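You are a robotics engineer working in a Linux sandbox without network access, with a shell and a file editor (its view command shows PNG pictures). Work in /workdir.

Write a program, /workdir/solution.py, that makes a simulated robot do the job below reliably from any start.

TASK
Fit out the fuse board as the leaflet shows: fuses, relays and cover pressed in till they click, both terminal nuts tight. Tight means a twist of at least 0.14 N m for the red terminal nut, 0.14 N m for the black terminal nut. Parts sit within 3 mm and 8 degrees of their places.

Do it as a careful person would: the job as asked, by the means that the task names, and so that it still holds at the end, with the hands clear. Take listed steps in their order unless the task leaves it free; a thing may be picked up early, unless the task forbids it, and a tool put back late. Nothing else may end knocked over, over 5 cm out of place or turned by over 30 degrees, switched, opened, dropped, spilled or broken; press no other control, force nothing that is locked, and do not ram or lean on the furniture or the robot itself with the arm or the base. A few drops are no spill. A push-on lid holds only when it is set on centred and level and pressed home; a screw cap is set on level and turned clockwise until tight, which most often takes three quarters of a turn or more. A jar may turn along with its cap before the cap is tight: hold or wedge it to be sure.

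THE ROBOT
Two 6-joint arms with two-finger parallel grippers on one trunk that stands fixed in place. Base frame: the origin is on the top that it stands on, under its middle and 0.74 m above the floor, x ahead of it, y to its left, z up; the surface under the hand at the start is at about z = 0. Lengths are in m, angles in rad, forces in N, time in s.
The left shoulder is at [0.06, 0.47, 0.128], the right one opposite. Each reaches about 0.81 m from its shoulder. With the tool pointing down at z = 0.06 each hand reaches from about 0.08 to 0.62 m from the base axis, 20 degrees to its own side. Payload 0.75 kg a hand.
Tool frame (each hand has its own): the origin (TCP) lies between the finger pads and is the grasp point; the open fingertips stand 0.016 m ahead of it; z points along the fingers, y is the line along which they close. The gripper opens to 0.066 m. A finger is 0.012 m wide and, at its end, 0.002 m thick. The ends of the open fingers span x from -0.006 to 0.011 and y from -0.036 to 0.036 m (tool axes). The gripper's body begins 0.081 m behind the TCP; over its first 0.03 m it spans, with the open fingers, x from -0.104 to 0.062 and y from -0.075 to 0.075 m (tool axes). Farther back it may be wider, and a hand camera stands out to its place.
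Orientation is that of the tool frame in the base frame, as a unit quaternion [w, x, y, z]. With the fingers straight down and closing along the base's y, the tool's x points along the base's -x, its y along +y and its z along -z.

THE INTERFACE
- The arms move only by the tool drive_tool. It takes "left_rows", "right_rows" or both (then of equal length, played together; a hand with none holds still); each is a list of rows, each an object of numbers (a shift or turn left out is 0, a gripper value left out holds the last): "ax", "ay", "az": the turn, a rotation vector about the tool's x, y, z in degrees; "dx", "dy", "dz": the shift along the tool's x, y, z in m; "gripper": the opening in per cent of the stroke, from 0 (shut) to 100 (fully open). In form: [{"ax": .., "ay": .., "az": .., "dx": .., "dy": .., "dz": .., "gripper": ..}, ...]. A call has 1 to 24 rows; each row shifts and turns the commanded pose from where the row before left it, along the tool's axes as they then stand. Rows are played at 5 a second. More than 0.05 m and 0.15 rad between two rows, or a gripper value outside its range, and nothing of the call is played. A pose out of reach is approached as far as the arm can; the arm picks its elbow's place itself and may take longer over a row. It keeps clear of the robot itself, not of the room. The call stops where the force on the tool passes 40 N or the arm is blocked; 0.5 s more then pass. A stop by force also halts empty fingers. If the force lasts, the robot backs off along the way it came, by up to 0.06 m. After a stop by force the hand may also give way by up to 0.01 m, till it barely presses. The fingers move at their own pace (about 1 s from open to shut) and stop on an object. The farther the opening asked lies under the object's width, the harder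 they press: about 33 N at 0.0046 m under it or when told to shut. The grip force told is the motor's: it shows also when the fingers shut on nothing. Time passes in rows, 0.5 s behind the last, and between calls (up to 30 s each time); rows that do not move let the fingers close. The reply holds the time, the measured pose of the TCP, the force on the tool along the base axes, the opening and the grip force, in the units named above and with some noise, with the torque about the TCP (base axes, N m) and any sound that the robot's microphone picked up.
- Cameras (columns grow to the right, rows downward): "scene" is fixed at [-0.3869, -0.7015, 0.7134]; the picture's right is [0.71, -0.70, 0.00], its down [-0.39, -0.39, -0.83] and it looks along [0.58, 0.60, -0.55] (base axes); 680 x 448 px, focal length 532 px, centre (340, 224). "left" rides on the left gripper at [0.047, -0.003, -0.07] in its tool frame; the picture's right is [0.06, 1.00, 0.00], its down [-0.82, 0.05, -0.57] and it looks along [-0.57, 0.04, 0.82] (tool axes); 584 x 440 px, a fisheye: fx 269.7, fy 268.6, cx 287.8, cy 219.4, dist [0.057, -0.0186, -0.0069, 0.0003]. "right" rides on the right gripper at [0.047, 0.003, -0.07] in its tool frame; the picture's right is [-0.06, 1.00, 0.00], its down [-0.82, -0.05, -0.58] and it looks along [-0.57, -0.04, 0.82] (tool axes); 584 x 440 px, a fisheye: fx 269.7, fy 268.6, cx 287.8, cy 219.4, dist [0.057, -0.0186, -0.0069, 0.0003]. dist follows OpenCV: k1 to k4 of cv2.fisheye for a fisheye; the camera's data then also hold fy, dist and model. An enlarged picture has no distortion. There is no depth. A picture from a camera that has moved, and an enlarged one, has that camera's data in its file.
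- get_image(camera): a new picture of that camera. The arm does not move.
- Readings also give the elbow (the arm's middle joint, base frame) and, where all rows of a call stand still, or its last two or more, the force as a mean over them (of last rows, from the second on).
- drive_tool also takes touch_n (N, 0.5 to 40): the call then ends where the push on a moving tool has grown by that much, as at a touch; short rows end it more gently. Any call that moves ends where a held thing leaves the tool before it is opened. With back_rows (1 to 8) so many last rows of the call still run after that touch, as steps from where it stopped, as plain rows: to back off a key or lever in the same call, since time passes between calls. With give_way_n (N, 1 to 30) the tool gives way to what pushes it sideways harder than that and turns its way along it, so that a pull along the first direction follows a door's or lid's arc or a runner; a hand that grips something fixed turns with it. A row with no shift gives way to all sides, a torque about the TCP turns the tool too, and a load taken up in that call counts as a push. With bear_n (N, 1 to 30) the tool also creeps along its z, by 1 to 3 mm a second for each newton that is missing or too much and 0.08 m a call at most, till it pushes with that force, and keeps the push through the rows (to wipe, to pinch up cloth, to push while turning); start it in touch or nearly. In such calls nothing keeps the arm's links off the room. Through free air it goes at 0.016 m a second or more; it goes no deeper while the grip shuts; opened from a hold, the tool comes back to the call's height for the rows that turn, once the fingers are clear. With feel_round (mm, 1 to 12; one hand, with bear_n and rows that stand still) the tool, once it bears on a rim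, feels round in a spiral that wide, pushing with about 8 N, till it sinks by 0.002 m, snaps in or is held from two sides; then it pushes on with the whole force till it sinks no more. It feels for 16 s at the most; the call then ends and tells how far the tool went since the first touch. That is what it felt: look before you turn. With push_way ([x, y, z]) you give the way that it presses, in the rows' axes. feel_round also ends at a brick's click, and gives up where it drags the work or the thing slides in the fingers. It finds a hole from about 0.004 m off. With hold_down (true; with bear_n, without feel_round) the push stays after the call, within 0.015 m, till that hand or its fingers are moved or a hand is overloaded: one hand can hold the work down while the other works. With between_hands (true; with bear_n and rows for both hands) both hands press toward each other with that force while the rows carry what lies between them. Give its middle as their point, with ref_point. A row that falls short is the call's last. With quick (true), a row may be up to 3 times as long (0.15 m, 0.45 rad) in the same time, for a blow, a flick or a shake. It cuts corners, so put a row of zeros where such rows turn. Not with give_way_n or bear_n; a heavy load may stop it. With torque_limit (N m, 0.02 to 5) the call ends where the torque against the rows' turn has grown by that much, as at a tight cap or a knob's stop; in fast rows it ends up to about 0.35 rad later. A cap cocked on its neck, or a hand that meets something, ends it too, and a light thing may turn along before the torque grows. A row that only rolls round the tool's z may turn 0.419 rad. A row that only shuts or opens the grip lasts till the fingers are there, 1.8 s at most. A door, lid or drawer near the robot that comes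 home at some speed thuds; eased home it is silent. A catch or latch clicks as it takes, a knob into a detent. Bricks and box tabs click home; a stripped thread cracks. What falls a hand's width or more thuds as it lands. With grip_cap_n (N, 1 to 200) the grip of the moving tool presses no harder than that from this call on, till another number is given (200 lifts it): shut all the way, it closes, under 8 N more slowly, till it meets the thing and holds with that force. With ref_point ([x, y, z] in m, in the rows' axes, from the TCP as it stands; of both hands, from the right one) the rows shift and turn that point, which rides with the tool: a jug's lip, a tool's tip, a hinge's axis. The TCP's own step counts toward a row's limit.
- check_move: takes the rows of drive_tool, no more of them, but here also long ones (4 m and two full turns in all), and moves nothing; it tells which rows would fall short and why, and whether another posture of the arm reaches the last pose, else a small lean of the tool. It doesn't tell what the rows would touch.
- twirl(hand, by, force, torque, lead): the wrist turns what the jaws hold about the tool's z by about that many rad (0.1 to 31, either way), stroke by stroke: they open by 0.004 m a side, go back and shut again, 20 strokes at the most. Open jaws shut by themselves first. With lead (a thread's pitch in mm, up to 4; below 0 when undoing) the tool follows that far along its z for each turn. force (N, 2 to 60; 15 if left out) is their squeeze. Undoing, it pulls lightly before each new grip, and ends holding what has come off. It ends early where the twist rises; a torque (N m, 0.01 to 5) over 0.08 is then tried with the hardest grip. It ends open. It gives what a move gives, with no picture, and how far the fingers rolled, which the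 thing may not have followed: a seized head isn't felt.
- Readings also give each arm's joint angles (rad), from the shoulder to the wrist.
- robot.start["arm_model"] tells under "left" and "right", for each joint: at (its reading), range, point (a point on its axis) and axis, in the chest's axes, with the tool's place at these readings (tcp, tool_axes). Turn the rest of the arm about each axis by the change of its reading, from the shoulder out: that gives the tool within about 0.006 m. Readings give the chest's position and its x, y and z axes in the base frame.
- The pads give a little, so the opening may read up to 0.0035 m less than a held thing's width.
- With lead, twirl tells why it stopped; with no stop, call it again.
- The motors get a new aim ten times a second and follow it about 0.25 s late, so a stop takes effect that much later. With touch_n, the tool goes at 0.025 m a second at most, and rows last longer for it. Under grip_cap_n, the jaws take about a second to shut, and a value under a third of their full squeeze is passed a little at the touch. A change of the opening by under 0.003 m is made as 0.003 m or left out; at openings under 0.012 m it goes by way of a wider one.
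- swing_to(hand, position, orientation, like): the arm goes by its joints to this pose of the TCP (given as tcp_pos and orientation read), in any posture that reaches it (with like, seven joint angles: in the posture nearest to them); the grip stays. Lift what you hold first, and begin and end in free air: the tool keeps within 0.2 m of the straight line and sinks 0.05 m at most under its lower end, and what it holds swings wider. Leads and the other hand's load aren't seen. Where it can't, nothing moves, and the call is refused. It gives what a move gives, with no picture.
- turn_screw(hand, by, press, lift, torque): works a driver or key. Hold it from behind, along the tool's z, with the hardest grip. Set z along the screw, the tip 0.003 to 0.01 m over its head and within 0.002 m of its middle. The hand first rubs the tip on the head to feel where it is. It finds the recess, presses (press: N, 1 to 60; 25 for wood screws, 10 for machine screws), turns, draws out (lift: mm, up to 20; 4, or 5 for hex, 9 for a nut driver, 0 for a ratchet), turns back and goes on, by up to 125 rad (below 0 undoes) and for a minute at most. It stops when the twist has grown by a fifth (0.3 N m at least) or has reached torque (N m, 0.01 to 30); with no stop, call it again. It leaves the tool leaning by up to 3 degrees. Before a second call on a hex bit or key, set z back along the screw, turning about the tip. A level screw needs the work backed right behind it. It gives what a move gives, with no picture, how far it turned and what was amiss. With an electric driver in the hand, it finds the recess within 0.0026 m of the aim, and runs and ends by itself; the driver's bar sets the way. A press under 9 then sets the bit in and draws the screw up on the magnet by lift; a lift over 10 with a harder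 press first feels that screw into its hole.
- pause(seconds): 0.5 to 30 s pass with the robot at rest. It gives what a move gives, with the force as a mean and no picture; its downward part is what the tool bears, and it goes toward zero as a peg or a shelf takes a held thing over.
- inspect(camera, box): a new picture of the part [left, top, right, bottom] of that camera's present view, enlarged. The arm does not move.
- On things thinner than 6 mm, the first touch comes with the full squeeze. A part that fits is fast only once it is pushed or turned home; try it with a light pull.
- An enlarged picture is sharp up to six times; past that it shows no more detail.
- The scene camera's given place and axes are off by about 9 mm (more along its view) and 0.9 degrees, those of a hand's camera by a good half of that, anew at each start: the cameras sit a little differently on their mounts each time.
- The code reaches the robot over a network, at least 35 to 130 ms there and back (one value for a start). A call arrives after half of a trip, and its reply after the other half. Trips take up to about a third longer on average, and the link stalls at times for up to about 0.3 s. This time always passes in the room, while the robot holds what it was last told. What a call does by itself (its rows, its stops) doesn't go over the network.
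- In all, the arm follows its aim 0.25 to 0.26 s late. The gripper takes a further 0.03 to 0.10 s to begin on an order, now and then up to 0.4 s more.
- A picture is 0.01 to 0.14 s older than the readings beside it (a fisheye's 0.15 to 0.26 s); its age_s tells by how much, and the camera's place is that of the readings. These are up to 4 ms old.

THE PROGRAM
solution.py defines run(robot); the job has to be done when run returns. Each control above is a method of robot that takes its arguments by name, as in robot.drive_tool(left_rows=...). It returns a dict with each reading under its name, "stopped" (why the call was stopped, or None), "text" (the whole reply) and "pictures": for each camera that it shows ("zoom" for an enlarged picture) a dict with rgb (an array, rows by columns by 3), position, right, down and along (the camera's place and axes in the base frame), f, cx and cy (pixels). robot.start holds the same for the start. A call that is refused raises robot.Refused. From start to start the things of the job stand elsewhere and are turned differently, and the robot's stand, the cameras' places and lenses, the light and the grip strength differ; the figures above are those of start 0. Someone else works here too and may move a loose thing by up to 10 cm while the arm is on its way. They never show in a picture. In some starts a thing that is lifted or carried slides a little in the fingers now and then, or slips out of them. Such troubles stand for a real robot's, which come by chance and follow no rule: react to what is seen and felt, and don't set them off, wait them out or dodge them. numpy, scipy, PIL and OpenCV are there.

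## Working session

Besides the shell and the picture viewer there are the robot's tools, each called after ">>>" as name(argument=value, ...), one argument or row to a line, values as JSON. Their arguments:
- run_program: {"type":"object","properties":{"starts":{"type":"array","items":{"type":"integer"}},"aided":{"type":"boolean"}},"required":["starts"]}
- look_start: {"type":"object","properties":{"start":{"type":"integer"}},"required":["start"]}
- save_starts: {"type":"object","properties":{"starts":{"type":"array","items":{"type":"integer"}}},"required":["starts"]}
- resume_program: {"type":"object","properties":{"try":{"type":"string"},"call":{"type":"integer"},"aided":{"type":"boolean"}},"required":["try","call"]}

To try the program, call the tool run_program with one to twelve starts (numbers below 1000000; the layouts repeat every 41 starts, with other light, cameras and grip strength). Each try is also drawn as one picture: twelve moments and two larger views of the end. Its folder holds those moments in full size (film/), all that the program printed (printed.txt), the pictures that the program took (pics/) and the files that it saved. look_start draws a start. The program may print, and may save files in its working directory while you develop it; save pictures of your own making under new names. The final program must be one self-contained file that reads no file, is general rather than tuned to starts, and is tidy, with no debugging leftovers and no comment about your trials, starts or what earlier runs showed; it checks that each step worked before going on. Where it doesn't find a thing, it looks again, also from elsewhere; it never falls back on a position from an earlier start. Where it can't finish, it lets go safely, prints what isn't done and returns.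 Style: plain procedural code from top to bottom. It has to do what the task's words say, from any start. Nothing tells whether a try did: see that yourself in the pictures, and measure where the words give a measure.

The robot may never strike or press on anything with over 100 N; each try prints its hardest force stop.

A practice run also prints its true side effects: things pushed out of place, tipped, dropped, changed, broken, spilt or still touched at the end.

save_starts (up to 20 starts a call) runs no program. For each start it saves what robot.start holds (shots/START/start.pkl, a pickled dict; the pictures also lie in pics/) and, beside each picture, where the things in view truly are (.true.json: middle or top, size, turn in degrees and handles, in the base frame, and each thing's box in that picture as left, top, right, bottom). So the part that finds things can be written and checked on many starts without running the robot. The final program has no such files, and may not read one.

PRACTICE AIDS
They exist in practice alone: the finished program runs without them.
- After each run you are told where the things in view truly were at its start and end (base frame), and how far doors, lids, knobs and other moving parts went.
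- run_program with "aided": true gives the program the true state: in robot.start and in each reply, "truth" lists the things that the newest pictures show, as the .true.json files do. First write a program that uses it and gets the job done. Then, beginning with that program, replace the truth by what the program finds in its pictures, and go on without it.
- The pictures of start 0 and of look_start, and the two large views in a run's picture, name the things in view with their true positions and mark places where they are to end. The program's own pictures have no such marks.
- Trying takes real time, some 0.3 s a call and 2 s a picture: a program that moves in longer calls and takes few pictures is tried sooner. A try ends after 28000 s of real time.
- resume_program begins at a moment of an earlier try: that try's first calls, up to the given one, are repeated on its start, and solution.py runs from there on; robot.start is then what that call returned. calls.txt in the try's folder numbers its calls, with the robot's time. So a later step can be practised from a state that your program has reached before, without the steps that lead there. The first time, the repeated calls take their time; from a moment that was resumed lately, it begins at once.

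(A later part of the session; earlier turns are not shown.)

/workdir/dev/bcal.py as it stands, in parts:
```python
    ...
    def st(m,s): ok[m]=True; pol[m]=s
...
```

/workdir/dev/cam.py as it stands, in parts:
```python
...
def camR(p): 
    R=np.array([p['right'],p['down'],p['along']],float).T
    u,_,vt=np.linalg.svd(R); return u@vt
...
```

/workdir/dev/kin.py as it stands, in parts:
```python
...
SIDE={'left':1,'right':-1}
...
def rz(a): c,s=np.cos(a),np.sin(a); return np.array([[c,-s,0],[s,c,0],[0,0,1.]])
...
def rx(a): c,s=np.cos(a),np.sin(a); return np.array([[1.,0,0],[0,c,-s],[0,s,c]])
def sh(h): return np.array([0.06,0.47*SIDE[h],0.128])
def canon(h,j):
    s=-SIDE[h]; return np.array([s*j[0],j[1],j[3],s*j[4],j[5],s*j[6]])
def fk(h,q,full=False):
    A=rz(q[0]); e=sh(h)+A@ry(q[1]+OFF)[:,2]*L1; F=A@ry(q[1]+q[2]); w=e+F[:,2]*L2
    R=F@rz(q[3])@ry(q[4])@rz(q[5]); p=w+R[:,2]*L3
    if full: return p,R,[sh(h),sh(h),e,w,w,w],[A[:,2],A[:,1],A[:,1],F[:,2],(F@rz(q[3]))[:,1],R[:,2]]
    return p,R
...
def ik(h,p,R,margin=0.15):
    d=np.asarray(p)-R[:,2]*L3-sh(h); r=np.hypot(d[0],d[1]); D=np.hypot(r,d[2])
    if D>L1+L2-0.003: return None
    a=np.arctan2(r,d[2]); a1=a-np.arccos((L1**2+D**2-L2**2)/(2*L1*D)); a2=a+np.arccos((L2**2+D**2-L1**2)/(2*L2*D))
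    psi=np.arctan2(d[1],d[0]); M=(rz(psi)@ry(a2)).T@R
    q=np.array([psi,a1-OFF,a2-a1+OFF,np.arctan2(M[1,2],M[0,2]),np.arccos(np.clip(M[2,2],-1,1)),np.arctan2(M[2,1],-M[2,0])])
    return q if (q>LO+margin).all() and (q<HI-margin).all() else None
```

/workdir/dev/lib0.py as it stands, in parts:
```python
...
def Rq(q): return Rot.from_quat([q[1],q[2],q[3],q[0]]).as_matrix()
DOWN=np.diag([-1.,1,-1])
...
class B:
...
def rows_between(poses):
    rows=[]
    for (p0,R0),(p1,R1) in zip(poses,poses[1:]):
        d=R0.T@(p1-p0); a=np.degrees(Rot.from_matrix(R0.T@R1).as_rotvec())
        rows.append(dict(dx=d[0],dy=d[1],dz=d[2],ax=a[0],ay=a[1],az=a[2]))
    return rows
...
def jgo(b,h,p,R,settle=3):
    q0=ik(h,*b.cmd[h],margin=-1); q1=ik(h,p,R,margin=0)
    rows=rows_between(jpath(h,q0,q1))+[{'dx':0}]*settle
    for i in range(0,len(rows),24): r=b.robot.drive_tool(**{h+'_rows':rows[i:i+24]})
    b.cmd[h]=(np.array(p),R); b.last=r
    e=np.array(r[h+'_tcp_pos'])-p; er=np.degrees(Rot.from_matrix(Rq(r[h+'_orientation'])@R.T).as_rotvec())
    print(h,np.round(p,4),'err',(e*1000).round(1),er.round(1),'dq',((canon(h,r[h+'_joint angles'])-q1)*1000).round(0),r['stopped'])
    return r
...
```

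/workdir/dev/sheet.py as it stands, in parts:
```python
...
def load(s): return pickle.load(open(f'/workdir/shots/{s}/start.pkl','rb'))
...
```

View /workdir/view/a.png

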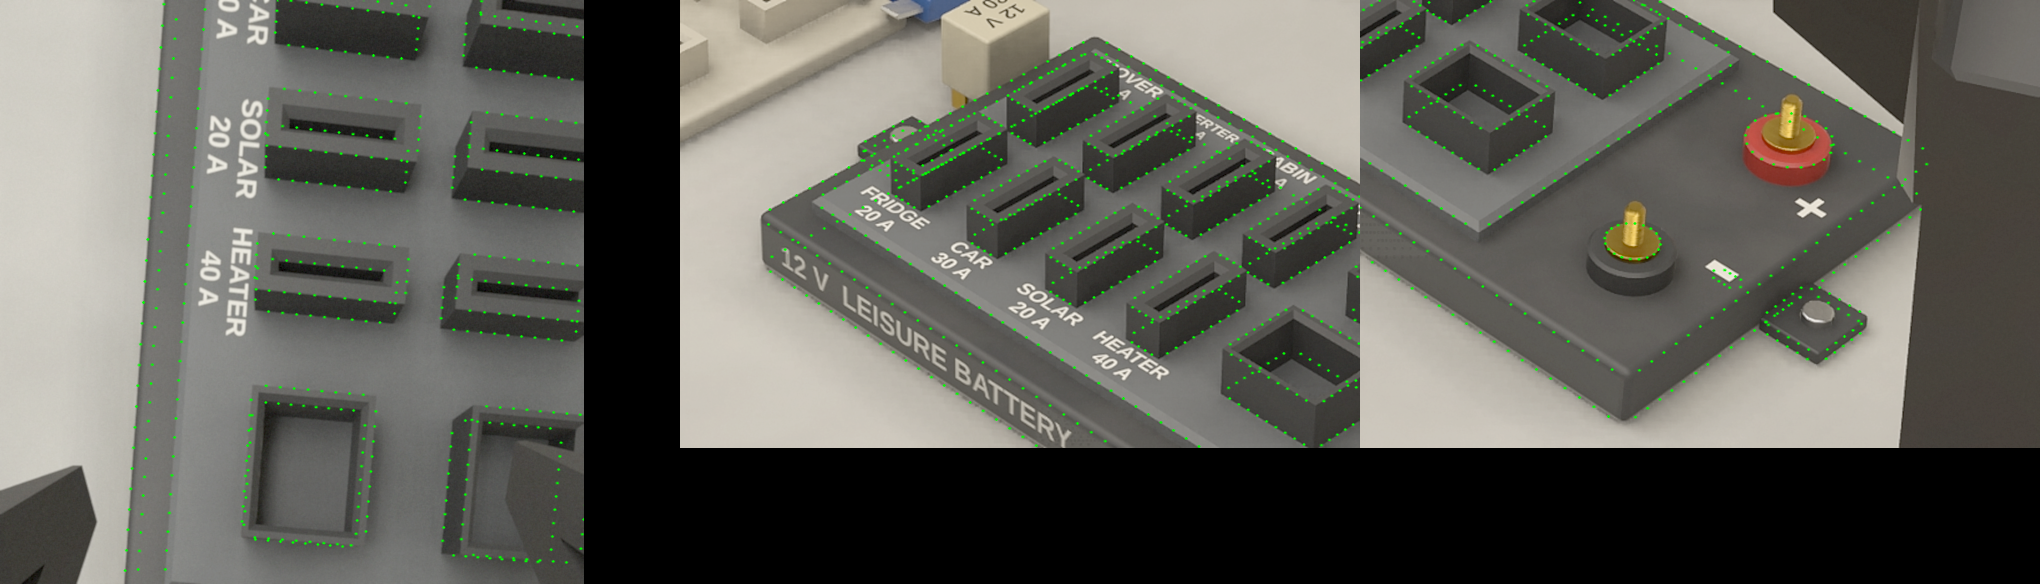

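```bash
cd /workdir/dev; cat > aerr.py <<'E'
from bcal4 import *
from kin import *
from lib0 import Rq
V,W,p=pickle.load(open('V5.pkl','rb'))
V=[v for v in V if v['e']['box'] is None]
def grav(h,q):
    p,R,pts,ax=fk(h,q,True)
    ms=[(0.8,(pts[1]+pts[2])/2*0+pts[1]*0.3+pts[2]*0.7),(0.75,(pts[2]+pts[3])/2),(0.1,pts[3]),(0.6,p+R@[-0.025,0,-0.11])]
    first=[0,0,1,2,2,3]
    return np.array([sum(m*9.81*np.cross(c-pts[j],[0,0,-1.])@ax[j] for m,c in ms[first[j]:]) for j in range(6)])
D=[]
for v in V:
    h=v['e']['cam']; st=v['e']['state']; q=canon(h,st[h+'_joint angles']); Rr=Rq(st[h+'_orientation']); pr=np.array(st[h+'_tcp_pos'])
    q=ik(h,pr,Rr,-1)
    D.append((h,q,grav(h,q),Rr.T@camR(v['pic']),Rr.T@(v['pic']['position']-pr),v['R'],v['c']*1.0155+[0,0,.0003]))
def run(use,verbose=False):
    def f(x):
        r=[];Rb=rz(x[2]-np.pi/2);O=np.array([x[0]+.3,x[1]-.08,x[3]])
        for h,q,tg,Rm,pm,Rc,cc in D:
            y=x[4:].reshape(2,-1)[int(h=='left')]*use
            p,R=fk(h,q+y[:6]+y[6:12]*tg+y[12:18]*np.tanh(tg/0.05))
            Rb2=Rot.from_rotvec(y[24:27]).as_matrix(); p=sh(h)+Rb2@(p-sh(h))+y[27:30]; R=Rb2@R
            c=p+R@(pm+y[21:24]); Rk=R@Rm@Rot.from_rotvec(y[18:21]).as_matrix()
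            dR=Rot.from_matrix(Rb@Rc@Rk.T); 
            r+=list(np.degrees(dR.as_rotvec())*3)+list((O+Rb@cc-(Rb@Rc@Rk.T)@(c-p)-p)*1000)
        return np.r_[r,x[4:]*10]
    s=least_squares(f,np.zeros(64),loss='soft_l1'); r=s.fun[:-60].reshape(-1,6); r[:,:3]/=3
    print('rms',np.sqrt((r**2).mean(0)),'board',s.x[:4]*1000)
    for y in s.x[4:].reshape(2,-1): print('  off',np.degrees(y[:6]),'comp',y[6:12]*1000,'lash',np.degrees(y[12:18]),'\n    cam',np.degrees(y[18:21]),y[21:24]*1000,'base',np.degrees(y[24:27]),y[27:30]*1000)
    if verbose:
        for d,e in zip(D,r): print(d[0],d[1],d[2][1:],e)
u=np.zeros(30); u[:6]=1; u[18:24]=1; run(u)
u[6:12]=1; run(u)
u[12:18]=1; run(u)
u[24:]=1; run(u,True)
E
time python3 aerr.py
```

```text
rms [0.12 0.12 0.07 0.6  0.42 0.39] board [  8.   -20.08  -0.84  -2.3 ]
  off [ 0.66  0.18  0.19 -1.7   0.28 -2.65] comp [ 0. -0.  0. -0.  0.  0.] lash [-0. -0.  0. -0.  0. -0.] 
    cam [-0.43  1.64 -2.09] [ 0.14 -3.19 -2.06] base [ 0.  0. -0.] [ 0. -0.  0.]
  off [-1.61  0.81 -0.98  3.71  0.24 -0.61] comp [-0. -0.  0.  0. -0.  0.] lash [ 0.  0. -0.  0. -0. -0.] 
    cam [ 0.42 -0.49  1.21] [-0.29 -1.49  2.73] base [0. 0. 0.] [0. 0. 0.]
rms [0.1  0.12 0.08 0.55 0.4  0.23] board [  9.78 -20.12  -1.23  -3.19]
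  off [ 0.46  0.63  0.41 -1.67  0.21 -2.83] comp [ -0.    -0.74  -2.07  -4.56   6.4  -15.45] lash [ 0.  0. -0.  0. -0. -0.] 
    cam [-0.41  1.65 -2.09] [ 0.07 -3.16 -1.89] base [0. 0. 0.] [-0. -0.  0.]
  off [-1.42  1.35 -0.67  3.67  0.12 -0.37] comp [-0.   -0.81 -2.63 -3.79 11.05  8.6 ] lash [-0. -0. -0.  0. -0. -0.] 
    cam [ 0.4  -0.44  1.2 ] [-0.29 -1.45  2.71] base [0. 0. 0.] [0. 0. 0.]
rms [0.1  0.12 0.08 0.54 0.39 0.23] board [  9.78 -20.13  -1.22  -3.22]
  off [ 0.46  0.31  0.2  -1.67  0.2  -2.83] comp [ -0.    -0.73  -2.05  -2.1    9.82 -15.8 ] lash [ 0.    0.31  0.2  -0.03 -0.03  0.  ] 
    cam [-0.41  1.66 -2.1 ] [ 0.07 -3.16 -1.87] base [ 0. -0. -0.] [0. 0. 0.]
  off [-1.42  0.68 -0.33  3.68  0.13 -0.35] comp [-0.   -0.82 -2.72 -1.29 16.35  5.38] lash [ 0.    0.68 -0.33 -0.03 -0.08  0.02] 
    cam [ 0.41 -0.42  1.18] [-0.28 -1.46  2.67] base [0. 0. 0.] [0. 0. 0.]
rms [0.07 0.08 0.05 0.29 0.24 0.19] board [ 10.59 -18.35   2.37   0.12]
  off [ 0.29 -0.06  0.39 -1.63  0.42 -2.71] comp [ 0.   -0.17 -3.17 -5.37  4.53 -5.66] lash [-0.   -0.06  0.39 -0.01 -0.03  0.01] 
    cam [-0.42  1.74 -2.27] [ 0.31 -3.24 -3.17] base [-0.17  0.06  0.29] [2.71 2.69 0.25]
  off [-0.45  0.05 -0.11  3.65  0.29  0.43] comp [ 0.   -0.05 -2.71 -6.62  4.05  3.42] lash [ 0.    0.05 -0.11 -0.   -0.01  0.01] 
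    cam [ 0.4  -0.13  0.8 ] [-0.11 -1.79  1.29] base [ 0.38  0.22 -0.45] [-2.71 -2.69 -0.25]
right [ 0.89 -0.23  2.31  0.42  0.43  1.05] [2.93 3.1  0.05 0.33 0.09] [ 0.13 -0.1  -0.04 -0.19  0.15 -0.07]
right [ 1.38  0.65  0.8  -0.45  2.01 -0.32] [ 7.63  3.1   0.19 -0.03 -0.05] [ 0.05  0.06  0.05 -0.04 -0.1   0.56]
right [ 0.34 -0.03  2.01  0.74  1.35 -0.16] [ 3.99  3.01 -0.31 -0.02  0.1 ] [ 0.04  0.08  0.06  0.21 -0.63  0.22]
right [ 1.29  0.66  1.08 -0.5   1.88 -0.41] [ 7.55  3.01  0.21 -0.12 -0.04] [-0.01  0.01  0.02  0.36 -0.07 -0.12]
right [ 1.16  0.4   1.38 -0.15  1.53  2.01] [ 6.35  2.95  0.21 -0.15 -0.01] [ 0.06 -0.14  0.04 -0.19 -0.46 -0.23]
right [ 1.3   0.75  0.65 -0.35  1.91  0.72] [ 8.04  3.13  0.27  0.02 -0.05] [-0.04 -0.01 -0.05 -0.01  0.41 -0.24]
right [ 0.61 -0.28  2.24  0.65  0.77  1.51] [ 2.63  3.14 -0.09  0.15  0.04] [-0.06 -0.04  0.03 -0.13  0.16  0.03]
right [ 0.89  0.02  1.91  0.25  0.76 -2.23] [ 4.44  3.12 -0.2   0.14 -0.07] [-0.04  0.12  0.02  0.02  0.37 -0.15]
right [ 1.23  0.18  1.59 -0.2   1.39  1.42] [ 5.34  3.12  0.24  0.01 -0.01] [-0.13  0.09 -0.05  0.09  0.15 -0.04]
right [ 1.01  0.52  1.   -0.04  1.54 -1.86] [ 7.11  3.16 -0.12  0.   -0.01] [ 0.07 -0.19  0.07 -0.6  -0.04  0.17]
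right [ 1.25 -0.05  1.87 -0.32  1.11  2.84] [ 3.93  3.05  0.2  -0.03  0.05] [-0.05 -0.07 -0.07 -0.12  0.33 -0.03]
right [ 0.91  0.41  1.38  0.25  1.28 -2.5 ] [ 6.45  3.02 -0.21 -0.08 -0.03] [ 0.01 -0.13 -0.08 -0.4  -0.07 -0.06]
right [ 1.11  0.75  0.67 -0.09  2.03  0.72] [ 7.96  3.07  0.14 -0.05 -0.04] [-0.01  0.11 -0.05  0.37  0.19  0.02]
right [ 1.13  0.46  1.26 -0.02  1.41  0.87] [ 6.91  3.23  0.12  0.1  -0.  ] [-0.09  0.   -0.08  0.22  0.21 -0.11]
right [ 0.81 -0.02  2.05  0.58  0.79  1.69] [ 4.04  2.99 -0.08  0.1   0.02] [ 0.03 -0.04  0.01  0.13  0.03 -0.06]
right [ 0.76  0.12  1.55  0.12  1.34 -2.64] [ 4.98  3.09 -0.14 -0.06 -0.02] [-0.03  0.08  0.09  0.24  0.01  0.01]
right [ 1.09 -0.03  1.89 -0.08  1.05  0.01] [ 4.28  3.3   0.03  0.26 -0.01] [ 0.02  0.03  0.03 -0.11 -0.43  0.13]
right [ 1.22  0.19  1.66 -0.32  1.04 -2.42] [5.33 3.06 0.07 0.01 0.01] [ 0.21  0.2   0.03  0.33 -0.5   0.06]
right [0.97 0.04 1.8  0.08 1.05 1.46] [4.64 3.19 0.11 0.15 0.04] [-0.04 -0.08 -0.03 -0.26  0.15 -0.01]
left [-1.26  0.51  1.18  0.05  1.09 -1.49] [ 7.25  3.34 -0.17  0.2  -0.05] [-0.07  0.   -0.03 -0.12  0.04 -0.05]
left [-1.07  0.77  0.67 -0.16  1.68 -1.09] [ 8.18  3.22 -0.04  0.08 -0.01] [-0.1   0.03 -0.03  0.38  0.06 -0.01]
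left [-1.11  0.74  0.75  0.03  1.73  0.73] [ 8.07  3.22  0.08  0.07 -0.  ] [ 0.02  0.07  0.03  0.09 -0.03 -0.24]
left [-0.97  0.41  1.24 -0.15  1.38 -0.12] [ 6.8   3.36  0.06  0.2  -0.02] [ 0.01  0.01  0.01 -0.17  0.18  0.12]
left [-0.92  0.7   0.61 -0.18  1.73  2.77] [ 7.69  2.97  0.14 -0.08  0.03] [ 0.1   0.07  0.01  0.28 -0.4   0.26]
left [-1.26  0.37  1.48  0.32  1.03  1.06] [ 6.49  3.23 -0.01  0.19  0.05] [-0.01 -0.02 -0.05  0.16 -0.05 -0.39]
left [-1.33  0.56  1.09  0.26  1.24 -2.77] [ 7.31  3.15 -0.19 -0.   -0.05] [0.04 0.02 0.04 0.04 0.12 0.44]
left [-1.24  0.55  1.17  0.28  1.26 -2.26] [ 7.22  3.13 -0.25 -0.01 -0.04] [-0.01  0.06 -0.05  0.15 -0.08 -0.08]
left [-0.84  0.25  1.46 -0.46  1.19 -2.71] [ 5.76  3.14  0.18 -0.01  0.05] [ 0.1   0.14 -0.04  0.19 -0.06 -0.07]
left [-1.02  0.17  1.76 -0.27  0.53  2.74] [5.36 3.2  0.15 0.22 0.07] [ 0.04 -0.04 -0.01 -0.32 -0.31  0.19]
left [-1.08  0.28  1.51  0.07  1.01  0.83] [6.14 3.35 0.08 0.27 0.04] [-0.01  0.    0.03  0.16 -0.11  0.08]
left [-0.94  0.4   1.31 -0.53  1.19 -1.77] [ 6.63  3.23  0.13  0.07 -0.01] [-0.08  0.04 -0.03  0.1   0.32 -0.03]
left [-1.16  0.27  1.61  0.18  0.85 -2.77] [ 5.81  3.11 -0.14  0.08 -0.04] [-0.07 -0.05 -0.04 -0.04 -0.02 -0.3 ]
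left [-1.19  0.6   1.1   0.02  0.98  1.84] [7.65 3.34 0.13 0.2  0.06] [-0.01 -0.07  0.01 -0.03  0.01  0.14]
left [-1.14  0.26  1.65  0.07  0.78  1.19] [5.92 3.25 0.11 0.28 0.06] [ 0.03 -0.02 -0.04 -0.11 -0.26 -0.09]
left [-1.01  0.77  0.61 -0.21  1.62  2.11] [8.08 3.1  0.23 0.   0.03] [-0.   -0.02  0.02 -0.3   0.03 -0.02]
left [-1.27  0.49  1.41  0.37  0.84  2.11] [ 6.95  3.13 -0.04  0.12  0.02] [ 0.04  0.09 -0.06  0.1   0.11  0.11]
left [-1.08  0.22  1.48  0.01  1.21 -0.26] [ 5.85  3.39 -0.04  0.26 -0.01] [ 0.09 -0.19  0.14 -1.12  0.05  0.23]
left [-1.4   0.82  0.65  0.46  1.74 -0.38] [ 8.39  3.24 -0.29  0.09  0.06] [-0.06 -0.01  0.03 -0.04  0.19 -0.17]
left [-1.17  0.77  0.83 -0.12  1.22 -2.72] [ 8.18  3.2   0.    0.04 -0.  ] [-0.07 -0.02  0.04  0.25  0.16 -0.12]
real	0m25.930s
user	0m25.688s
sys	0m0.188s
```

```bash
cd /workdir; cat > solution.py <<'E'
import sys,os; sys.path.insert(0,'/workdir/dev')
from lib0 import *
def run(robot):
    b=B(robot); log=[]
    for h,p,R in (('left',[0.30,0.02,0.12],rx(-0.75)@rz(np.pi/2)@DOWN),('right',[0.25,-0.25,0.12],DOWN)):
        p=np.array(p)
        jgo(b,h,p,R); q0=ik(h,p,R,0); cur=[q0]; print(q0)
        def step(q,hold):
            rows=rows_between([fk(h,cur[0]),fk(h,q)])+[{'dx':0}]*hold; cur[0]=q
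            r=robot.drive_tool(**{h+'_rows':rows}); log.append((h,q,{k:v for k,v in r.items() if k!='pictures'}))
        for i in range(3): step(q0,10)
        for a in [4,8,12,16,20,24,28,32,36,40,40,40,36,32,28,24,20,16,12,8,4,0,-4,-8,-12,-16,-20,-24,-28,-32,-36,-40,-40,-20,-20,-20,30,30,10,10,-30,-10,-10]:
            step(q0+a*1e-3,1)
        b.cmd[h]=fk(h,cur[0])
        jgo(b,h,np.array([0.28,0.3*SIDE[h],0.25]),DOWN)
    pickle.dump(log,open('fr.pkl','wb'))
E
```

```text
(no output)
```

>>> run_program(
  starts=[0,3],
)

```text
start 0: the program crashed; ended at 47 s after 41 calls; force stops 0; side effects: none; picture: runs/007_start0/film.png
truly, at the start (base frame, m): blue fuse middle [0.366, 0.113, 0.008], turned -178.0 degrees; red fuse middle [0.143, -0.002, 0.005], turned -120.0 degrees; orange fuse middle [0.166, -0.263, 0.005], turned -105.0 degrees; yellow fuse middle [0.162, 0.211, 0.005], turned -135.0 degrees; green fuse middle [0.415, 0.232, 0.005], turned 1.0 degrees; yellow fuse middle [0.198, 0.082, 0.005], turned -116.0 degrees; orange fuse middle [0.439, 0.12, 0.005], turned -178.0 degrees; black relay middle [0.369, 0.293, 0.018], turned -99.0 degrees; cream relay middle [0.349, 0.052, 0.018], turned -180.0 degrees; red terminal nut middle [0.084, -0.206, 0.008], turned -155.0 degrees; black terminal nut middle [0.412, -0.084, 0.008], turned 159.0 degrees; fuse cover middle [0.309, -0.437, 0.033], turned -60.0 degrees; leaflet middle [0.59, -0.038, 0.133], turned -95.0 degrees
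truly, at the end (base frame, m): blue fuse middle [0.366, 0.113, 0.008], turned -178.0 degrees; red fuse middle [0.143, -0.002, 0.005], turned -120.0 degrees; orange fuse middle [0.166, -0.263, 0.005], turned -105.0 degrees; yellow fuse middle [0.162, 0.211, 0.005], turned -135.0 degrees; green fuse middle [0.415, 0.232, 0.005], turned 1.0 degrees; yellow fuse middle [0.198, 0.082, 0.005], turned -116.0 degrees; orange fuse middle [0.439, 0.12, 0.005], turned -178.0 degrees; black relay middle [0.369, 0.293, 0.018], turned -99.0 degrees; cream relay middle [0.349, 0.052, 0.018], turned -180.0 degrees; red terminal nut middle [0.084, -0.206, 0.008], turned -155.0 degrees; black terminal nut middle [0.412, -0.084, 0.008], turned 159.0 degrees; fuse cover middle [0.309, -0.437, 0.033], turned -60.0 degrees; leaflet middle [0.59, -0.038, 0.133], turned -95.0 degrees
left [0.3  0.02 0.12] err [-0.6 -0.6 -5.7] [ 0.7  0.2 -0.5] dq [-0. 15. -6.  1.  7.  7.] None
[-0.91768223  0.23827292  1.81436374 -0.80596196  0.61149589 -1.92489285]
Traceback (most recent call last):
  File "solution.py", line 13, in run
    step(q0+a*1e-3,1)
    ~~~~^^^^^^^^^^^^^
  File "solution.py", line 10, in step
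    r=robot.drive_tool(**{h+'_rows':rows}); log.append((h,q,{k:v for k,v in r.items() if k!='pictures'}))
Refused: row 1 steps farther than a row can; nothing moved

start 3: the program crashed; ended at 50 s after 41 calls; force stops 0; side effects: none; picture: runs/007_start3/film.png
truly, at the start (base frame, m): blue fuse middle [0.134, 0.153, 0.005], turned -48.0 degrees; red fuse middle [0.467, 0.369, 0.005], turned -85.0 degrees; orange fuse middle [0.477, 0.187, 0.005], turned 149.0 degrees; green fuse middle [0.254, 0.377, 0.005], turned -71.0 degrees; yellow fuse middle [0.486, 0.256, 0.005], turned -20.0 degrees; green fuse middle [0.252, 0.023, 0.005], turned -177.0 degrees; yellow fuse middle [0.492, 0.482, 0.005], turned -23.0 degrees; orange fuse middle [0.24, 0.276, 0.005], turned 77.0 degrees; black relay middle [0.355, 0.566, 0.018], turned 106.0 degrees; cream relay middle [0.17, 0.368, 0.018], turned -6.0 degrees; red terminal nut middle [0.446, -0.086, 0.008], turned 75.0 degrees; black terminal nut middle [0.205, 0.143, 0.008], turned 133.0 degrees; fuse cover middle [0.103, -0.266, 0.033], turned 149.0 degrees
truly, at the end (base frame, m): blue fuse middle [0.134, 0.153, 0.005], turned -48.0 degrees; red fuse middle [0.467, 0.369, 0.005], turned -85.0 degrees; orange fuse middle [0.477, 0.187, 0.005], turned 149.0 degrees; green fuse middle [0.254, 0.377, 0.005], turned -71.0 degrees; green fuse middle [0.252, 0.023, 0.005], turned -177.0 degrees; yellow fuse middle [0.492, 0.482, 0.005], turned -23.0 degrees; orange fuse middle [0.24, 0.276, 0.005], turned 77.0 degrees; black relay middle [0.355, 0.566, 0.018], turned 106.0 degrees; cream relay middle [0.17, 0.368, 0.018], turned -6.0 degrees; red terminal nut middle [0.446, -0.086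, 0.008], turned 75.0 degrees; black terminal nut middle [0.205, 0.143, 0.008], turned 133.0 degrees; fuse cover middle [0.103, -0.266, 0.033], turned 149.0 degrees; leaflet middle [0.639, 0.151, 0.133], turned -85.0 degrees
left [0.3  0.02 0.12] err [3.3 1.4 0.8] [ 0.3 -0.9 -0.4] dq [ 3.  1. -6. 15. -0.  3.] None
[-0.91768223  0.23827292  1.81436374 -0.80596196  0.61149589 -1.92489285]
Traceback (most recent call last):
  File "solution.py", line 13, in run
    step(q0+a*1e-3,1)
    ~~~~^^^^^^^^^^^^^
  File "solution.py", line 10, in step
    r=robot.drive_tool(**{h+'_rows':rows}); log.append((h,q,{k:v for k,v in r.items() if k!='pictures'}))
Refused: row 1 steps farther than a row can; nothing moved
```

```bash
cd /workdir; sed -i 's/rows_between(\[fk(h,cur\[0\]),fk(h,q)\])/rows_between(jpath(h,cur[0],q))/' solution.py
```

```text
(no output)
```

>>> run_program(
  starts=[0,3],
)

```text
start 0: the program ran to its end; ended at 113 s after 96 calls; force stops 0; side effects: none; picture: runs/008_start0/film.png
truly, at the start (base frame, m): blue fuse middle [0.366, 0.113, 0.008], turned -178.0 degrees; red fuse middle [0.143, -0.002, 0.005], turned -120.0 degrees; orange fuse middle [0.166, -0.263, 0.005], turned -105.0 degrees; yellow fuse middle [0.162, 0.211, 0.005], turned -135.0 degrees; green fuse middle [0.415, 0.232, 0.005], turned 1.0 degrees; yellow fuse middle [0.198, 0.082, 0.005], turned -116.0 degrees; orange fuse middle [0.439, 0.12, 0.005], turned -178.0 degrees; black relay middle [0.369, 0.293, 0.018], turned -99.0 degrees; cream relay middle [0.349, 0.052, 0.018], turned -180.0 degrees; red terminal nut middle [0.084, -0.206, 0.008], turned -155.0 degrees; black terminal nut middle [0.412, -0.084, 0.008], turned 159.0 degrees;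 fuse cover middle [0.309, -0.437, 0.033], turned -60.0 degrees; leaflet middle [0.59, -0.038, 0.133], turned -95.0 degrees
truly, at the end (base frame, m): blue fuse middle [0.366, 0.113, 0.008], turned -178.0 degrees; red fuse middle [0.143, -0.002, 0.005], turned -120.0 degrees; orange fuse middle [0.166, -0.263, 0.005], turned -105.0 degrees; yellow fuse middle [0.162, 0.211, 0.005], turned -135.0 degrees; green fuse middle [0.415, 0.232, 0.005], turned 1.0 degrees; yellow fuse middle [0.198, 0.082, 0.005], turned -116.0 degrees; orange fuse middle [0.439, 0.12, 0.005], turned -178.0 degrees; black relay middle [0.369, 0.293, 0.018], turned -99.0 degrees; cream relay middle [0.349, 0.052, 0.018], turned -180.0 degrees; red terminal nut middle [0.084, -0.206, 0.008], turned -155.0 degrees; black terminal nut middle [0.412, -0.084, 0.008], turned 159.0 degrees; fuse cover middle [0.309, -0.437, 0.033], turned -60.0 degrees; leaflet middle [0.59, -0.038, 0.133], turned -95.0 degrees
left [0.3  0.02 0.12] err [ 0.  -0.1 -6. ] [ 0.9  0.1 -0.2] dq [-2. 15. -4. 12.  2. -4.] None
[-0.91768223  0.23827292  1.81436374 -0.80596196  0.61149589 -1.92489285]
left [0.28 0.3  0.25] err [-0.2 -1.6 -1.3] [-0.6  0.   0. ] dq [ -0.   1.   5.  -9. -11.   2.] None
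right [ 0.25 -0.25  0.12] err [ 2.7 -2.1  0.6] [-0.3  0.2  0.2] dq [-12.   7.  -7.   0.   8. -15.] None
[ 0.85843873 -0.15471848  2.11409112  0.          1.18222001  0.85843873]
right [ 0.28 -0.3   0.25] err [ 0.  -0.7 -4.8] [-0.5  0.2  0.1] dq [ 2.  6. 12. -3. -9.  0.] None

start 3: the program ran to its end; ended at 119 s after 96 calls; force stops 0; side effects: none; picture: runs/008_start3/film.png
truly, at the start (base frame, m): blue fuse middle [0.134, 0.153, 0.005], turned -48.0 degrees; red fuse middle [0.467, 0.369, 0.005], turned -85.0 degrees; orange fuse middle [0.477, 0.187, 0.005], turned 149.0 degrees; green fuse middle [0.254, 0.377, 0.005], turned -71.0 degrees; yellow fuse middle [0.486, 0.256, 0.005], turned -20.0 degrees; green fuse middle [0.252, 0.023, 0.005], turned -177.0 degrees; yellow fuse middle [0.492, 0.482, 0.005], turned -23.0 degrees; orange fuse middle [0.24, 0.276, 0.005], turned 77.0 degrees; black relay middle [0.355, 0.566, 0.018], turned 106.0 degrees; cream relay middle [0.17, 0.368, 0.018], turned -6.0 degrees; red terminal nut middle [0.446, -0.086, 0.008], turned 75.0 degrees; black terminal nut middle [0.205, 0.143, 0.008], turned 133.0 degrees; fuse cover middle [0.103, -0.266, 0.033], turned 149.0 degrees
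truly, at the end (base frame, m): blue fuse middle [0.134, 0.153, 0.005], turned -48.0 degrees; red fuse middle [0.467, 0.369, 0.005], turned -85.0 degrees; orange fuse middle [0.477, 0.187, 0.005], turned 149.0 degrees; green fuse middle [0.254, 0.377, 0.005], turned -71.0 degrees; yellow fuse middle [0.486, 0.256, 0.005], turned -20.0 degrees; green fuse middle [0.252, 0.023, 0.005], turned -177.0 degrees; yellow fuse middle [0.492, 0.482, 0.005], turned -23.0 degrees; orange fuse middle [0.24, 0.276, 0.005], turned 77.0 degrees; black relay middle [0.355, 0.566, 0.018], turned 106.0 degrees; cream relay middle [0.17, 0.368, 0.018], turned -6.0 degrees; red terminal nut middle [0.446, -0.086, 0.008], turned 75.0 degrees; black terminal nut middle [0.205, 0.143, 0.008], turned 133.0 degrees; fuse cover middle [0.103, -0.266, 0.033], turned 149.0 degrees; leaflet middle [0.639, 0.151, 0.133], turned -85.0 degrees
left [0.3  0.02 0.12] err [2.1 1.5 0.3] [ 0.4 -0.5 -0.5] dq [ 5.  3. -8. 17. 10. -0.] None
[-0.91768223  0.23827292  1.81436374 -0.80596196  0.61149589 -1.92489285]
left [0.28 0.3  0.25] err [ 0.3 -3.1 -3.6] [0.3 0.5 0. ] dq [-9. 13. -0. -0. -4. -9.] None
right [ 0.25 -0.25  0.12] err [ 3.8 -1.6 -2.5] [-0.9  0.2 -0.1] dq [-8. 19. -9. -9.  7. -3.] None
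[ 0.85843873 -0.15471848  2.11409112  0.          1.18222001  0.85843873]
right [ 0.28 -0.3   0.25] err [-0.2  0.7 -4.9] [-1.1  0.3  0.1] dq [ 12.  13.   5. -12.   0.   7.] None
```

```bash
cd /workdir/dev; python3 -c "import matplotlib; print(matplotlib.__version__)"; cat > fr.py <<'E'
import pickle,sys,numpy as np
from kin import *
from lib0 import Rq
np.set_printoptions(precision=1,suppress=True,linewidth=170)
def Jac(h,q):
    p,R,pts,ax=fk(h,q,True); return np.array([np.r_[np.cross(a,p-c),a] for c,a in zip(pts,ax)]).T
for s in (0,3):
    log=pickle.load(open(f'/workdir/runs/008_start{s}/fr.pkl','rb'))
    for h in SIDE:
        E=[];T=[];Q=[]
        for hh,qc,r in log:
            if hh!=h: continue
            q=ik(h,r[h+'_tcp_pos'],Rq(r[h+'_orientation']),-1); Q.append(q); E.append(qc-q); T.append(Jac(h,q).T@np.r_[r[h+'_wrist_force'],r[h+'_wrist_torque']])
        E=np.array(E);T=np.array(T);Q=np.array(Q)
        print(s,h,'kp,bias,rms',[tuple(np.round([*np.polyfit(E[:,j],T[:,j],1),np.std(T[:,j]-np.polyval(np.polyfit(E[:,j],T[:,j],1),E[:,j]))],2).tolist()) for j in range(6)])
        print('  up',E[9:13].mean(0)*1000,'down',E[28:35].mean(0)*1000)
        if s==0 and h=='left':
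            ls=[l for l in log if l[0]==h]
            for l,e,q in zip(ls,E,Q): print(l[2]['t'],round((l[1]-ls[0][1])[0]*1000),(q-ls[0][1])*1000)
E
python3 fr.py
```

```text
0 left kp,bias,rms [(-28.43, 0.09, 0.34), (-117.68, 0.13, 0.44), (-95.1, -0.29, 0.61), (-6.69, 0.01, 0.19), (-20.38, -0.19, 0.32), (-3.04, 0.02, 0.05)]
  up [-0.   7.7  8.8 -2.9 -2.8  0.6] down [ -2.  -13.7  -9.7 -10.1  -2.2   5. ]
7.2 0 [-2.  11.8 -3.5 15.   1.7 -8.7]
9.9 0 [-1.4 11.  -3.1 14.1  2.7 -6.4]
12.7 0 [-1.9  8.7 -0.5 13.7  0.1 -7.1]
13.7 4 [ 1.6  8.5  6.1  9.1  0.4 -1.8]
14.7 8 [ 4.9  8.   6.  13.6  3.8  4.3]
15.7 12 [10.1  8.7 10.  14.4  8.7  9.8]
16.6 16 [11.7  7.9 15.7 16.5  6.9 13.1]
17.6 20 [16.9 10.6 14.7 26.1 19.3  8.7]
18.5 24 [23.8 16.2 14.4 25.4 31.4 22.2]
19.5 28 [27.4 20.8 20.2 25.2 30.9 31.6]
20.5 32 [32.6 23.6 24.5 33.9 32.5 36. ]
21.4 36 [36.3 29.2 24.9 43.9 40.9 30.9]
22.4 40 [39.7 31.6 31.3 44.7 42.9 35.1]
23.4 40 [39.8 31.5 32.6 43.5 42.1 36.6]
24.3 40 [40.9 32.3 32.5 42.2 43.  41.5]
25.3 36 [40.8 32.5 34.6 35.2 39.8 37.8]
26.2 32 [36.1 32.9 34.2 31.  38.7 36.5]
27.2 28 [33.2 31.8 33.8 26.  32.2 34.7]
28.2 24 [26.5 31.6 27.9 32.2 30.7 13.4]
29.2 20 [27.1 31.9 22.3 23.4 29.8 21.2]
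30.1 16 [19.7 28.  21.3 25.1 14.9 16.4]
31.1 12 [19.5 28.6 18.7 12.7 18.8 19.1]
32.0 8 [12.  18.7 19.2 13.2  6.9  8.6]
33.0 4 [ 8.1 18.1 12.3  7.1  6.2  6.3]
34.0 0 [ 2.4 13.2 10.7 -0.3 -1.2  1.2]
35.0 -4 [ -0.1  12.1   1.7   6.5  -1.5 -10.3]
36.0 -8 [ -1.    8.5   0.7 -10.6  -0.8   0.2]
37.0 -12 [-10.5   3.5  -5.5  -5.9  -8.2 -15.6]
37.9 -16 [-10.9   0.6  -7.9 -16.7 -10.4 -10.1]
38.9 -20 [-19.   -6.1 -11.   -6.  -19.8 -29.5]
39.8 -24 [-18.9  -8.9 -14.  -19.1 -18.  -20.2]
40.8 -28 [-25.9 -14.9 -15.8 -21.6 -26.4 -28.6]
41.8 -32 [-32.6 -21.4 -19.  -18.6 -34.2 -41.5]
42.7 -36 [-33.8 -22.2 -27.8 -22.3 -31.9 -43.2]
43.7 -40 [-40.7 -27.3 -32.2 -21.2 -40.3 -57.6]
44.6 -40 [-39.6 -27.5 -32.5 -26.3 -39.1 -53.4]
45.8 -20 [-21.  -25.8 -20.5 -14.9 -22.3 -21.9]
46.8 -20 [-21.5 -26.4 -18.7 -12.4 -23.4 -22. ]
47.7 -20 [-22.  -25.6 -19.5 -12.  -21.7 -21.8]
48.9 30 [25.6 18.2 28.9 25.8 19.4 25.8]
49.9 30 [25.8 18.8 28.1 27.3 21.3 24.1]
50.8 10 [12.3 19.1 20.4  8.3 15.5 18.9]
51.8 10 [12.1 18.8 20.4  7.3 14.  20. ]
52.9 -30 [-31.6 -18.9 -11.  -29.5 -34.  -28.3]
53.9 -10 [-13.2 -19.1  -6.1 -16.7 -18.1  -3.1]
54.9 -10 [-14.4 -19.6  -5.6 -11.9 -20.   -8.7]
0 right kp,bias,rms [(-11.21, 0.01, 0.16), (-81.31, 0.28, 0.33), (-113.34, -0.22, 0.59), (-22.33, 0.09, 0.12), (6.67, -0.18, 0.33), (-1.26, -0.0, 0.03)]
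  up [-2.2 11.3  3.6  6.8  5.6 -4.1] down [-4.6 -7.6 -4.5  1.3 -3.9 -6. ]
3 left kp,bias,rms [(-7.16, 0.05, 0.38), (-121.97, -0.96, 0.39), (-121.7, 0.06, 0.77), (-25.15, -0.31, 0.19), (-41.31, -0.06, 0.3), (-0.39, 0.01, 0.05)]
  up [  2.4   2.1   2.7 -10.6   6.2   5.2] down [ -1.4 -25.4  -6.3 -17.8  -2.3   7. ]
3 right kp,bias,rms [(-22.76, -0.01, 0.16), (-79.12, -0.39, 0.4), (-105.05, -0.33, 0.56), (-21.78, 0.31, 0.16), (-1.46, -0.24, 0.3), (-3.21, -0.01, 0.04)]
  up [ 2.1  3.5  2.7 16.6  5.4 -5.6] down [ -4.7 -13.8  -7.7  10.5  -3.8  -7.4]Traceback (most recent call last):
  File "<string>", line 1, in <module>
    import matplotlib; print(matplotlib.__version__)
    ^^^^^^^^^^^^^^^^^
ModuleNotFoundError: No module named 'matplotlib'
```

```bash
cd /workdir; cat > solution.py <<'E'
import sys,os; sys.path.insert(0,'/workdir/dev')
from lib0 import *
def run(robot):
    b=B(robot); log=[]
    h='left'; p=np.array([0.30,0.02,0.12]); R=rx(-0.75)@rz(np.pi/2)@DOWN
    jgo(b,h,p,R)
    def step(d,hold=1,n=1,**kw):
        d=R.T@np.array(d)/1000/n
        r=robot.drive_tool(left_rows=[dict(dx=d[0],dy=d[1],dz=d[2])]*n+[{'dx':0}]*hold,**kw)
        print(r['t'],(R@d*1000*n).round(1),((np.array(r['left_tcp_pos'])-p)*1000).round(1),np.degrees(Rot.from_matrix(Rq(r['left_orientation'])@R.T).as_rotvec()).round(1),r['left_wrist_force'],r['stopped'] or '')
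    for i in range(2): step([0,0,0],5)
    for i in range(8): step([0,0.2,0])
    for i in range(8): step([0,1,0])
    for i in range(6): step([0,-1,0])
    for i in range(8): step([1,0,0])
    for i in range(6): step([-2,0,0],n=4)
    for i in range(7): step([0,0,-2],n=4)
    for i in range(10): step([0,0,2],n=4)
E
```

```text
(no output)
```

>>> run_program(
  starts=[0],
)

```text
start 0: the program ran to its end; ended at 73 s after 56 calls; force stops 0; side effects: none; picture: runs/009_start0/film.png
truly, at the start (base frame, m): blue fuse middle [0.366, 0.113, 0.008], turned -178.0 degrees; red fuse middle [0.143, -0.002, 0.005], turned -120.0 degrees; orange fuse middle [0.166, -0.263, 0.005], turned -105.0 degrees; yellow fuse middle [0.162, 0.211, 0.005], turned -135.0 degrees; green fuse middle [0.415, 0.232, 0.005], turned 1.0 degrees; yellow fuse middle [0.198, 0.082, 0.005], turned -116.0 degrees; orange fuse middle [0.439, 0.12, 0.005], turned -178.0 degrees; black relay middle [0.369, 0.293, 0.018], turned -99.0 degrees; cream relay middle [0.349, 0.052, 0.018], turned -180.0 degrees; red terminal nut middle [0.084, -0.206, 0.008], turned -155.0 degrees; black terminal nut middle [0.412, -0.084, 0.008], turned 159.0 degrees; fuse cover middle [0.309, -0.437, 0.033], turned -60.0 degrees; leaflet middle [0.59, -0.038, 0.133], turned -95.0 degrees
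truly, at the end (base frame, m): blue fuse middle [0.366, 0.113, 0.008], turned -178.0 degrees; red fuse middle [0.143, -0.002, 0.005], turned -120.0 degrees; orange fuse middle [0.166, -0.263, 0.005], turned -105.0 degrees; yellow fuse middle [0.162, 0.211, 0.005], turned -135.0 degrees; green fuse middle [0.415, 0.232, 0.005], turned 1.0 degrees; yellow fuse middle [0.198, 0.082, 0.005], turned -116.0 degrees; orange fuse middle [0.439, 0.12, 0.005], turned -178.0 degrees; black relay middle [0.369, 0.293, 0.018], turned -99.0 degrees; cream relay middle [0.349, 0.052, 0.018], turned -180.0 degrees; red terminal nut middle [0.084, -0.206, 0.008], turned -155.0 degrees; black terminal nut middle [0.412, -0.084, 0.008], turned 159.0 degrees; fuse cover middle [0.309, -0.437, 0.033], turned -60.0 degrees; leaflet middle [0.59, -0.038, 0.133], turned -95.0 degrees
 0.6  8.6 -5.2] [ 0.4  0.4 -0.1] [2.9, -1.9, -1.8] 
26.2 [ 0. -1. -0.] [ 0.6  8.7 -5.1] [0.6 0.4 0. ] [1.4, -1.9, -2.3] 
27.1 [ 0. -1. -0.] [ 0.6  8.7 -4.9] [0.6 0.4 0. ] [-0.2, 0.9, -2.5] 
28.1 [ 0. -1. -0.] [ 0.2  7.9 -4.1] [0.5 0.4 0. ] [-1.0, 2.5, -2.2] 
29.0 [ 0. -1. -0.] [-0.4  6.9 -3.4] [ 0.3  0.3 -0. ] [-1.8, 3.5, -1.1] 
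30.0 [ 1. -0.  0.] [-0.3  6.7 -3.2] [ 0.3  0.3 -0. ] [-1.8, 2.5, -1.4] 
31.0 [ 1. -0.  0.] [ 0.7  5.7 -1.4] [ 0.2  0.2 -0.1] [-4.0, 4.4, -0.3] 
31.9 [ 1. -0.  0.] [ 1.3  5.4 -0.5] [ 0.1  0.1 -0. ] [-3.3, 3.8, -0.9] 
32.9 [ 1. -0.  0.] [1.9 4.9 0.4] [ 0.  -0.1 -0.2] [-4.3, 5.2, -1.0] 
33.8 [ 1. -0.  0.] [2.6 4.7 0.8] [0. 0. 0.] [-4.2, 4.9, -1.0] 
34.8 [ 1. -0.  0.] [3.2 4.4 1. ] [-0.1 -0.1 -0. ] [-4.1, 5.2, 0.3] 
35.8 [ 1. -0.  0.] [5.1 5.1 0.9] [0. 0. 0.] [-4.3, 4.8, -0.2] 
36.7 [ 1. -0.  0.] [5.5 4.6 2.2] [-0.1 -0.1 -0. ] [-4.2, 4.2, -0.7] 
38.3 [-2.  0. -0.] [5.8 4.6 2.2] [-0.1 -0.1 -0. ] [-2.4, 2.3, 0.3] 
39.9 [-2.  0. -0.] [5.8 4.5 2.2] [-0.1 -0.   0.1] [-1.6, 2.7, 0.4] 
41.4 [-2.  0. -0.] [4.  3.4 2.3] [-0.1  0.  -0.1] [2.9, -1.8, 1.1] 
43.0 [-2.  0. -0.] [2.2 2.8 1.2] [ 0.  -0.1 -0.2] [3.6, -2.5, 0.7] 
44.5 [-2.  0. -0.] [-0.1  3.7 -1.7] [ 0.3  0.2 -0.2] [3.8, -4.2, 0.1] 
46.1 [-2.  0. -0.] [-2.9  3.9 -3.8] [ 0.4  0.4 -0.1] [5.5, -5.0, -0.1] 
47.7 [-0.  0. -2.] [-3.3  4.  -4.8] [ 0.4  0.3 -0.1] [3.1, -3.9, 0.1] 
49.2 [-0.  0. -2.] [-3.2  3.6 -4.3] [ 0.1  0.  -0.1] [2.7, -3.0, 1.5] 
50.8 [-0.  0. -2.] [-2.8  3.  -4.2] [0. 0. 0.] [1.2, -0.2, 1.5] 
52.3 [-0.  0. -2.] [-3.1  2.7 -4.7] [-0.2 -0.2 -0.1] [1.6, -1.4, 3.2] 
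53.9 [-0.  0. -2.] [-3.3  2.2 -4.5] [-0.4 -0.3 -0.1] [0.7, 0.3, 3.5] 
55.5 [-0.  0. -2.] [-3.1  2.6 -5.7] [-0.4 -0.3 -0.1] [1.0, -0.7, 3.9] 
57.0 [-0.  0. -2.] [-2.8  2.4 -8.2] [-0.3 -0.3  0. ] [0.4, -0.4, 4.1] 
58.6 [ 0. -0.  2.] [-3.   2.3 -9.2] [-0.4 -0.2 -0.1] [-0.2, 1.9, 1.1] 
60.2 [ 0. -0.  2.] [-2.8  3.  -9.6] [-0.1 -0.1  0. ] [-1.2, 1.4, -0.9] 
61.8 [ 0. -0.  2.] [-3.   3.3 -9.8] [0.2 0.1 0.2] [-2.3, 2.8, -1.6] 
63.3 [ 0. -0.  2.] [ -3.9   3.8 -10.3] [0.3 0.2 0. ] [-0.6, 0.4, -2.9] 
64.9 [ 0. -0.  2.] [ -4.1   4.6 -10.3] [ 0.6  0.3 -0. ] [0.3, 0.8, -5.0] 
66.5 [ 0. -0.  2.] [ -4.1   4.9 -10.2] [0.8 0.5 0.2] [0.2, -0.9, -4.2] 
68.0 [ 0. -0.  2.] [-4.9  5.2 -9.3] [ 0.9  0.5 -0. ] [1.9, -3.0, -4.6] 
69.6 [ 0. -0.  2.] [-5.1  5.2 -7.8] [ 0.9  0.6 -0.1] [0.3, -1.6, -5.4] 
71.1 [ 0. -0.  2.] [-5.4  5.8 -5.6] [1.  0.6 0. ] [-0.4, -1.6, -4.6] 
72.7 [ 0. -0.  2.] [-5.4  5.5 -3. ] [ 1.   0.6 -0.1] [0.3, -0.9, -5.0]
```

```bash
cd /workdir; head -22 runs/009_start0/printed.txt
```

```text
left [0.3  0.02 0.12] err [-0.6 -0.6 -5.7] [ 0.7  0.2 -0.5] dq [-0. 15. -6.  1.  7.  7.] None
6.2 [0. 0. 0.] [-0.6 -0.5 -5.5] [ 0.7  0.2 -0.5] [4.3, -5.3, -1.9] 
7.9 [0. 0. 0.] [-0.6 -0.4 -5.3] [ 0.6  0.2 -0.5] [3.3, -4.4, -1.8] 
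8.9 [-0.   0.2 -0. ] [-0.5 -0.3 -5.2] [ 0.6  0.2 -0.5] [3.4, -4.7, -1.7] 
9.8 [-0.   0.2 -0. ] [-0.6 -0.2 -5.2] [ 0.6  0.2 -0.5] [5.5, -6.0, -1.3] 
10.8 [-0.   0.2 -0. ] [-0.5  0.  -5.1] [ 0.6  0.3 -0.4] [5.8, -6.5, -0.8] 
11.8 [-0.   0.2 -0. ] [-0.6  0.1 -5.1] [ 0.6  0.3 -0.4] [5.2, -5.5, -1.5] 
12.7 [-0.   0.2 -0. ] [-0.6  0.2 -5. ] [ 0.6  0.3 -0.4] [3.5, -3.7, -1.3] 
13.7 [-0.   0.2 -0. ] [-0.5  0.2 -4.9] [ 0.5  0.4 -0.3] [2.5, -2.7, -2.1] 
14.6 [-0.   0.2 -0. ] [-0.5  0.2 -4.7] [ 0.5  0.4 -0.3] [3.0, -4.1, -1.0] 
15.6 [-0.   0.2 -0. ] [-0.5  0.2 -4.6] [ 0.5  0.4 -0.3] [1.7, -4.2, -1.8] 
16.6 [-0.  1.  0.] [ 0.2  0.8 -4.5] [ 0.5  0.3 -0.2] [4.2, -6.5, -1.4] 
17.5 [-0.  1.  0.] [ 0.4  1.9 -5.3] [ 0.6  0.3 -0.2] [6.4, -7.3, -2.0] 
18.5 [-0.  1.  0.] [ 0.1  3.  -6.2] [ 0.7  0.4 -0.3] [5.2, -8.3, -1.6] 
19.4 [-0.  1.  0.] [-0.5  4.9 -6.2] [ 0.7  0.4 -0.3] [5.1, -7.5, -1.8] 
20.4 [-0.  1.  0.] [ 0.5  5.6 -6.3] [ 0.7  0.4 -0.3] [5.3, -7.2, -2.0] 
21.4 [-0.  1.  0.] [ 0.   7.6 -6.1] [ 0.6  0.4 -0.1] [4.5, -6.7, -2.6] 
22.3 [-0.  1.  0.] [-0.4  8.1 -5.8] [ 0.6  0.4 -0.1] [5.2, -7.0, -2.2] 
23.3 [-0.  1.  0.] [ 0.6  8.5 -5.4] [ 0.5  0.3 -0.2] [5.2, -6.3, -1.4] 
24.2 [ 0. -1. -0.] [ 0.6  8.6 -5.3] [ 0.5  0.3 -0.2] [3.9, -5.3, -2.0] 
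25.2 [ 0. -1. -0.] [ 0.6  8.6 -5.2] [ 0.4  0.4 -0.1] [2.9, -1.9, -1.8] 
26.2 [ 0. -1. -0.] [ 0.6  8.7 -5.1] [0.6 0.4 0. ] [1.4, -1.9, -2.3] 
```

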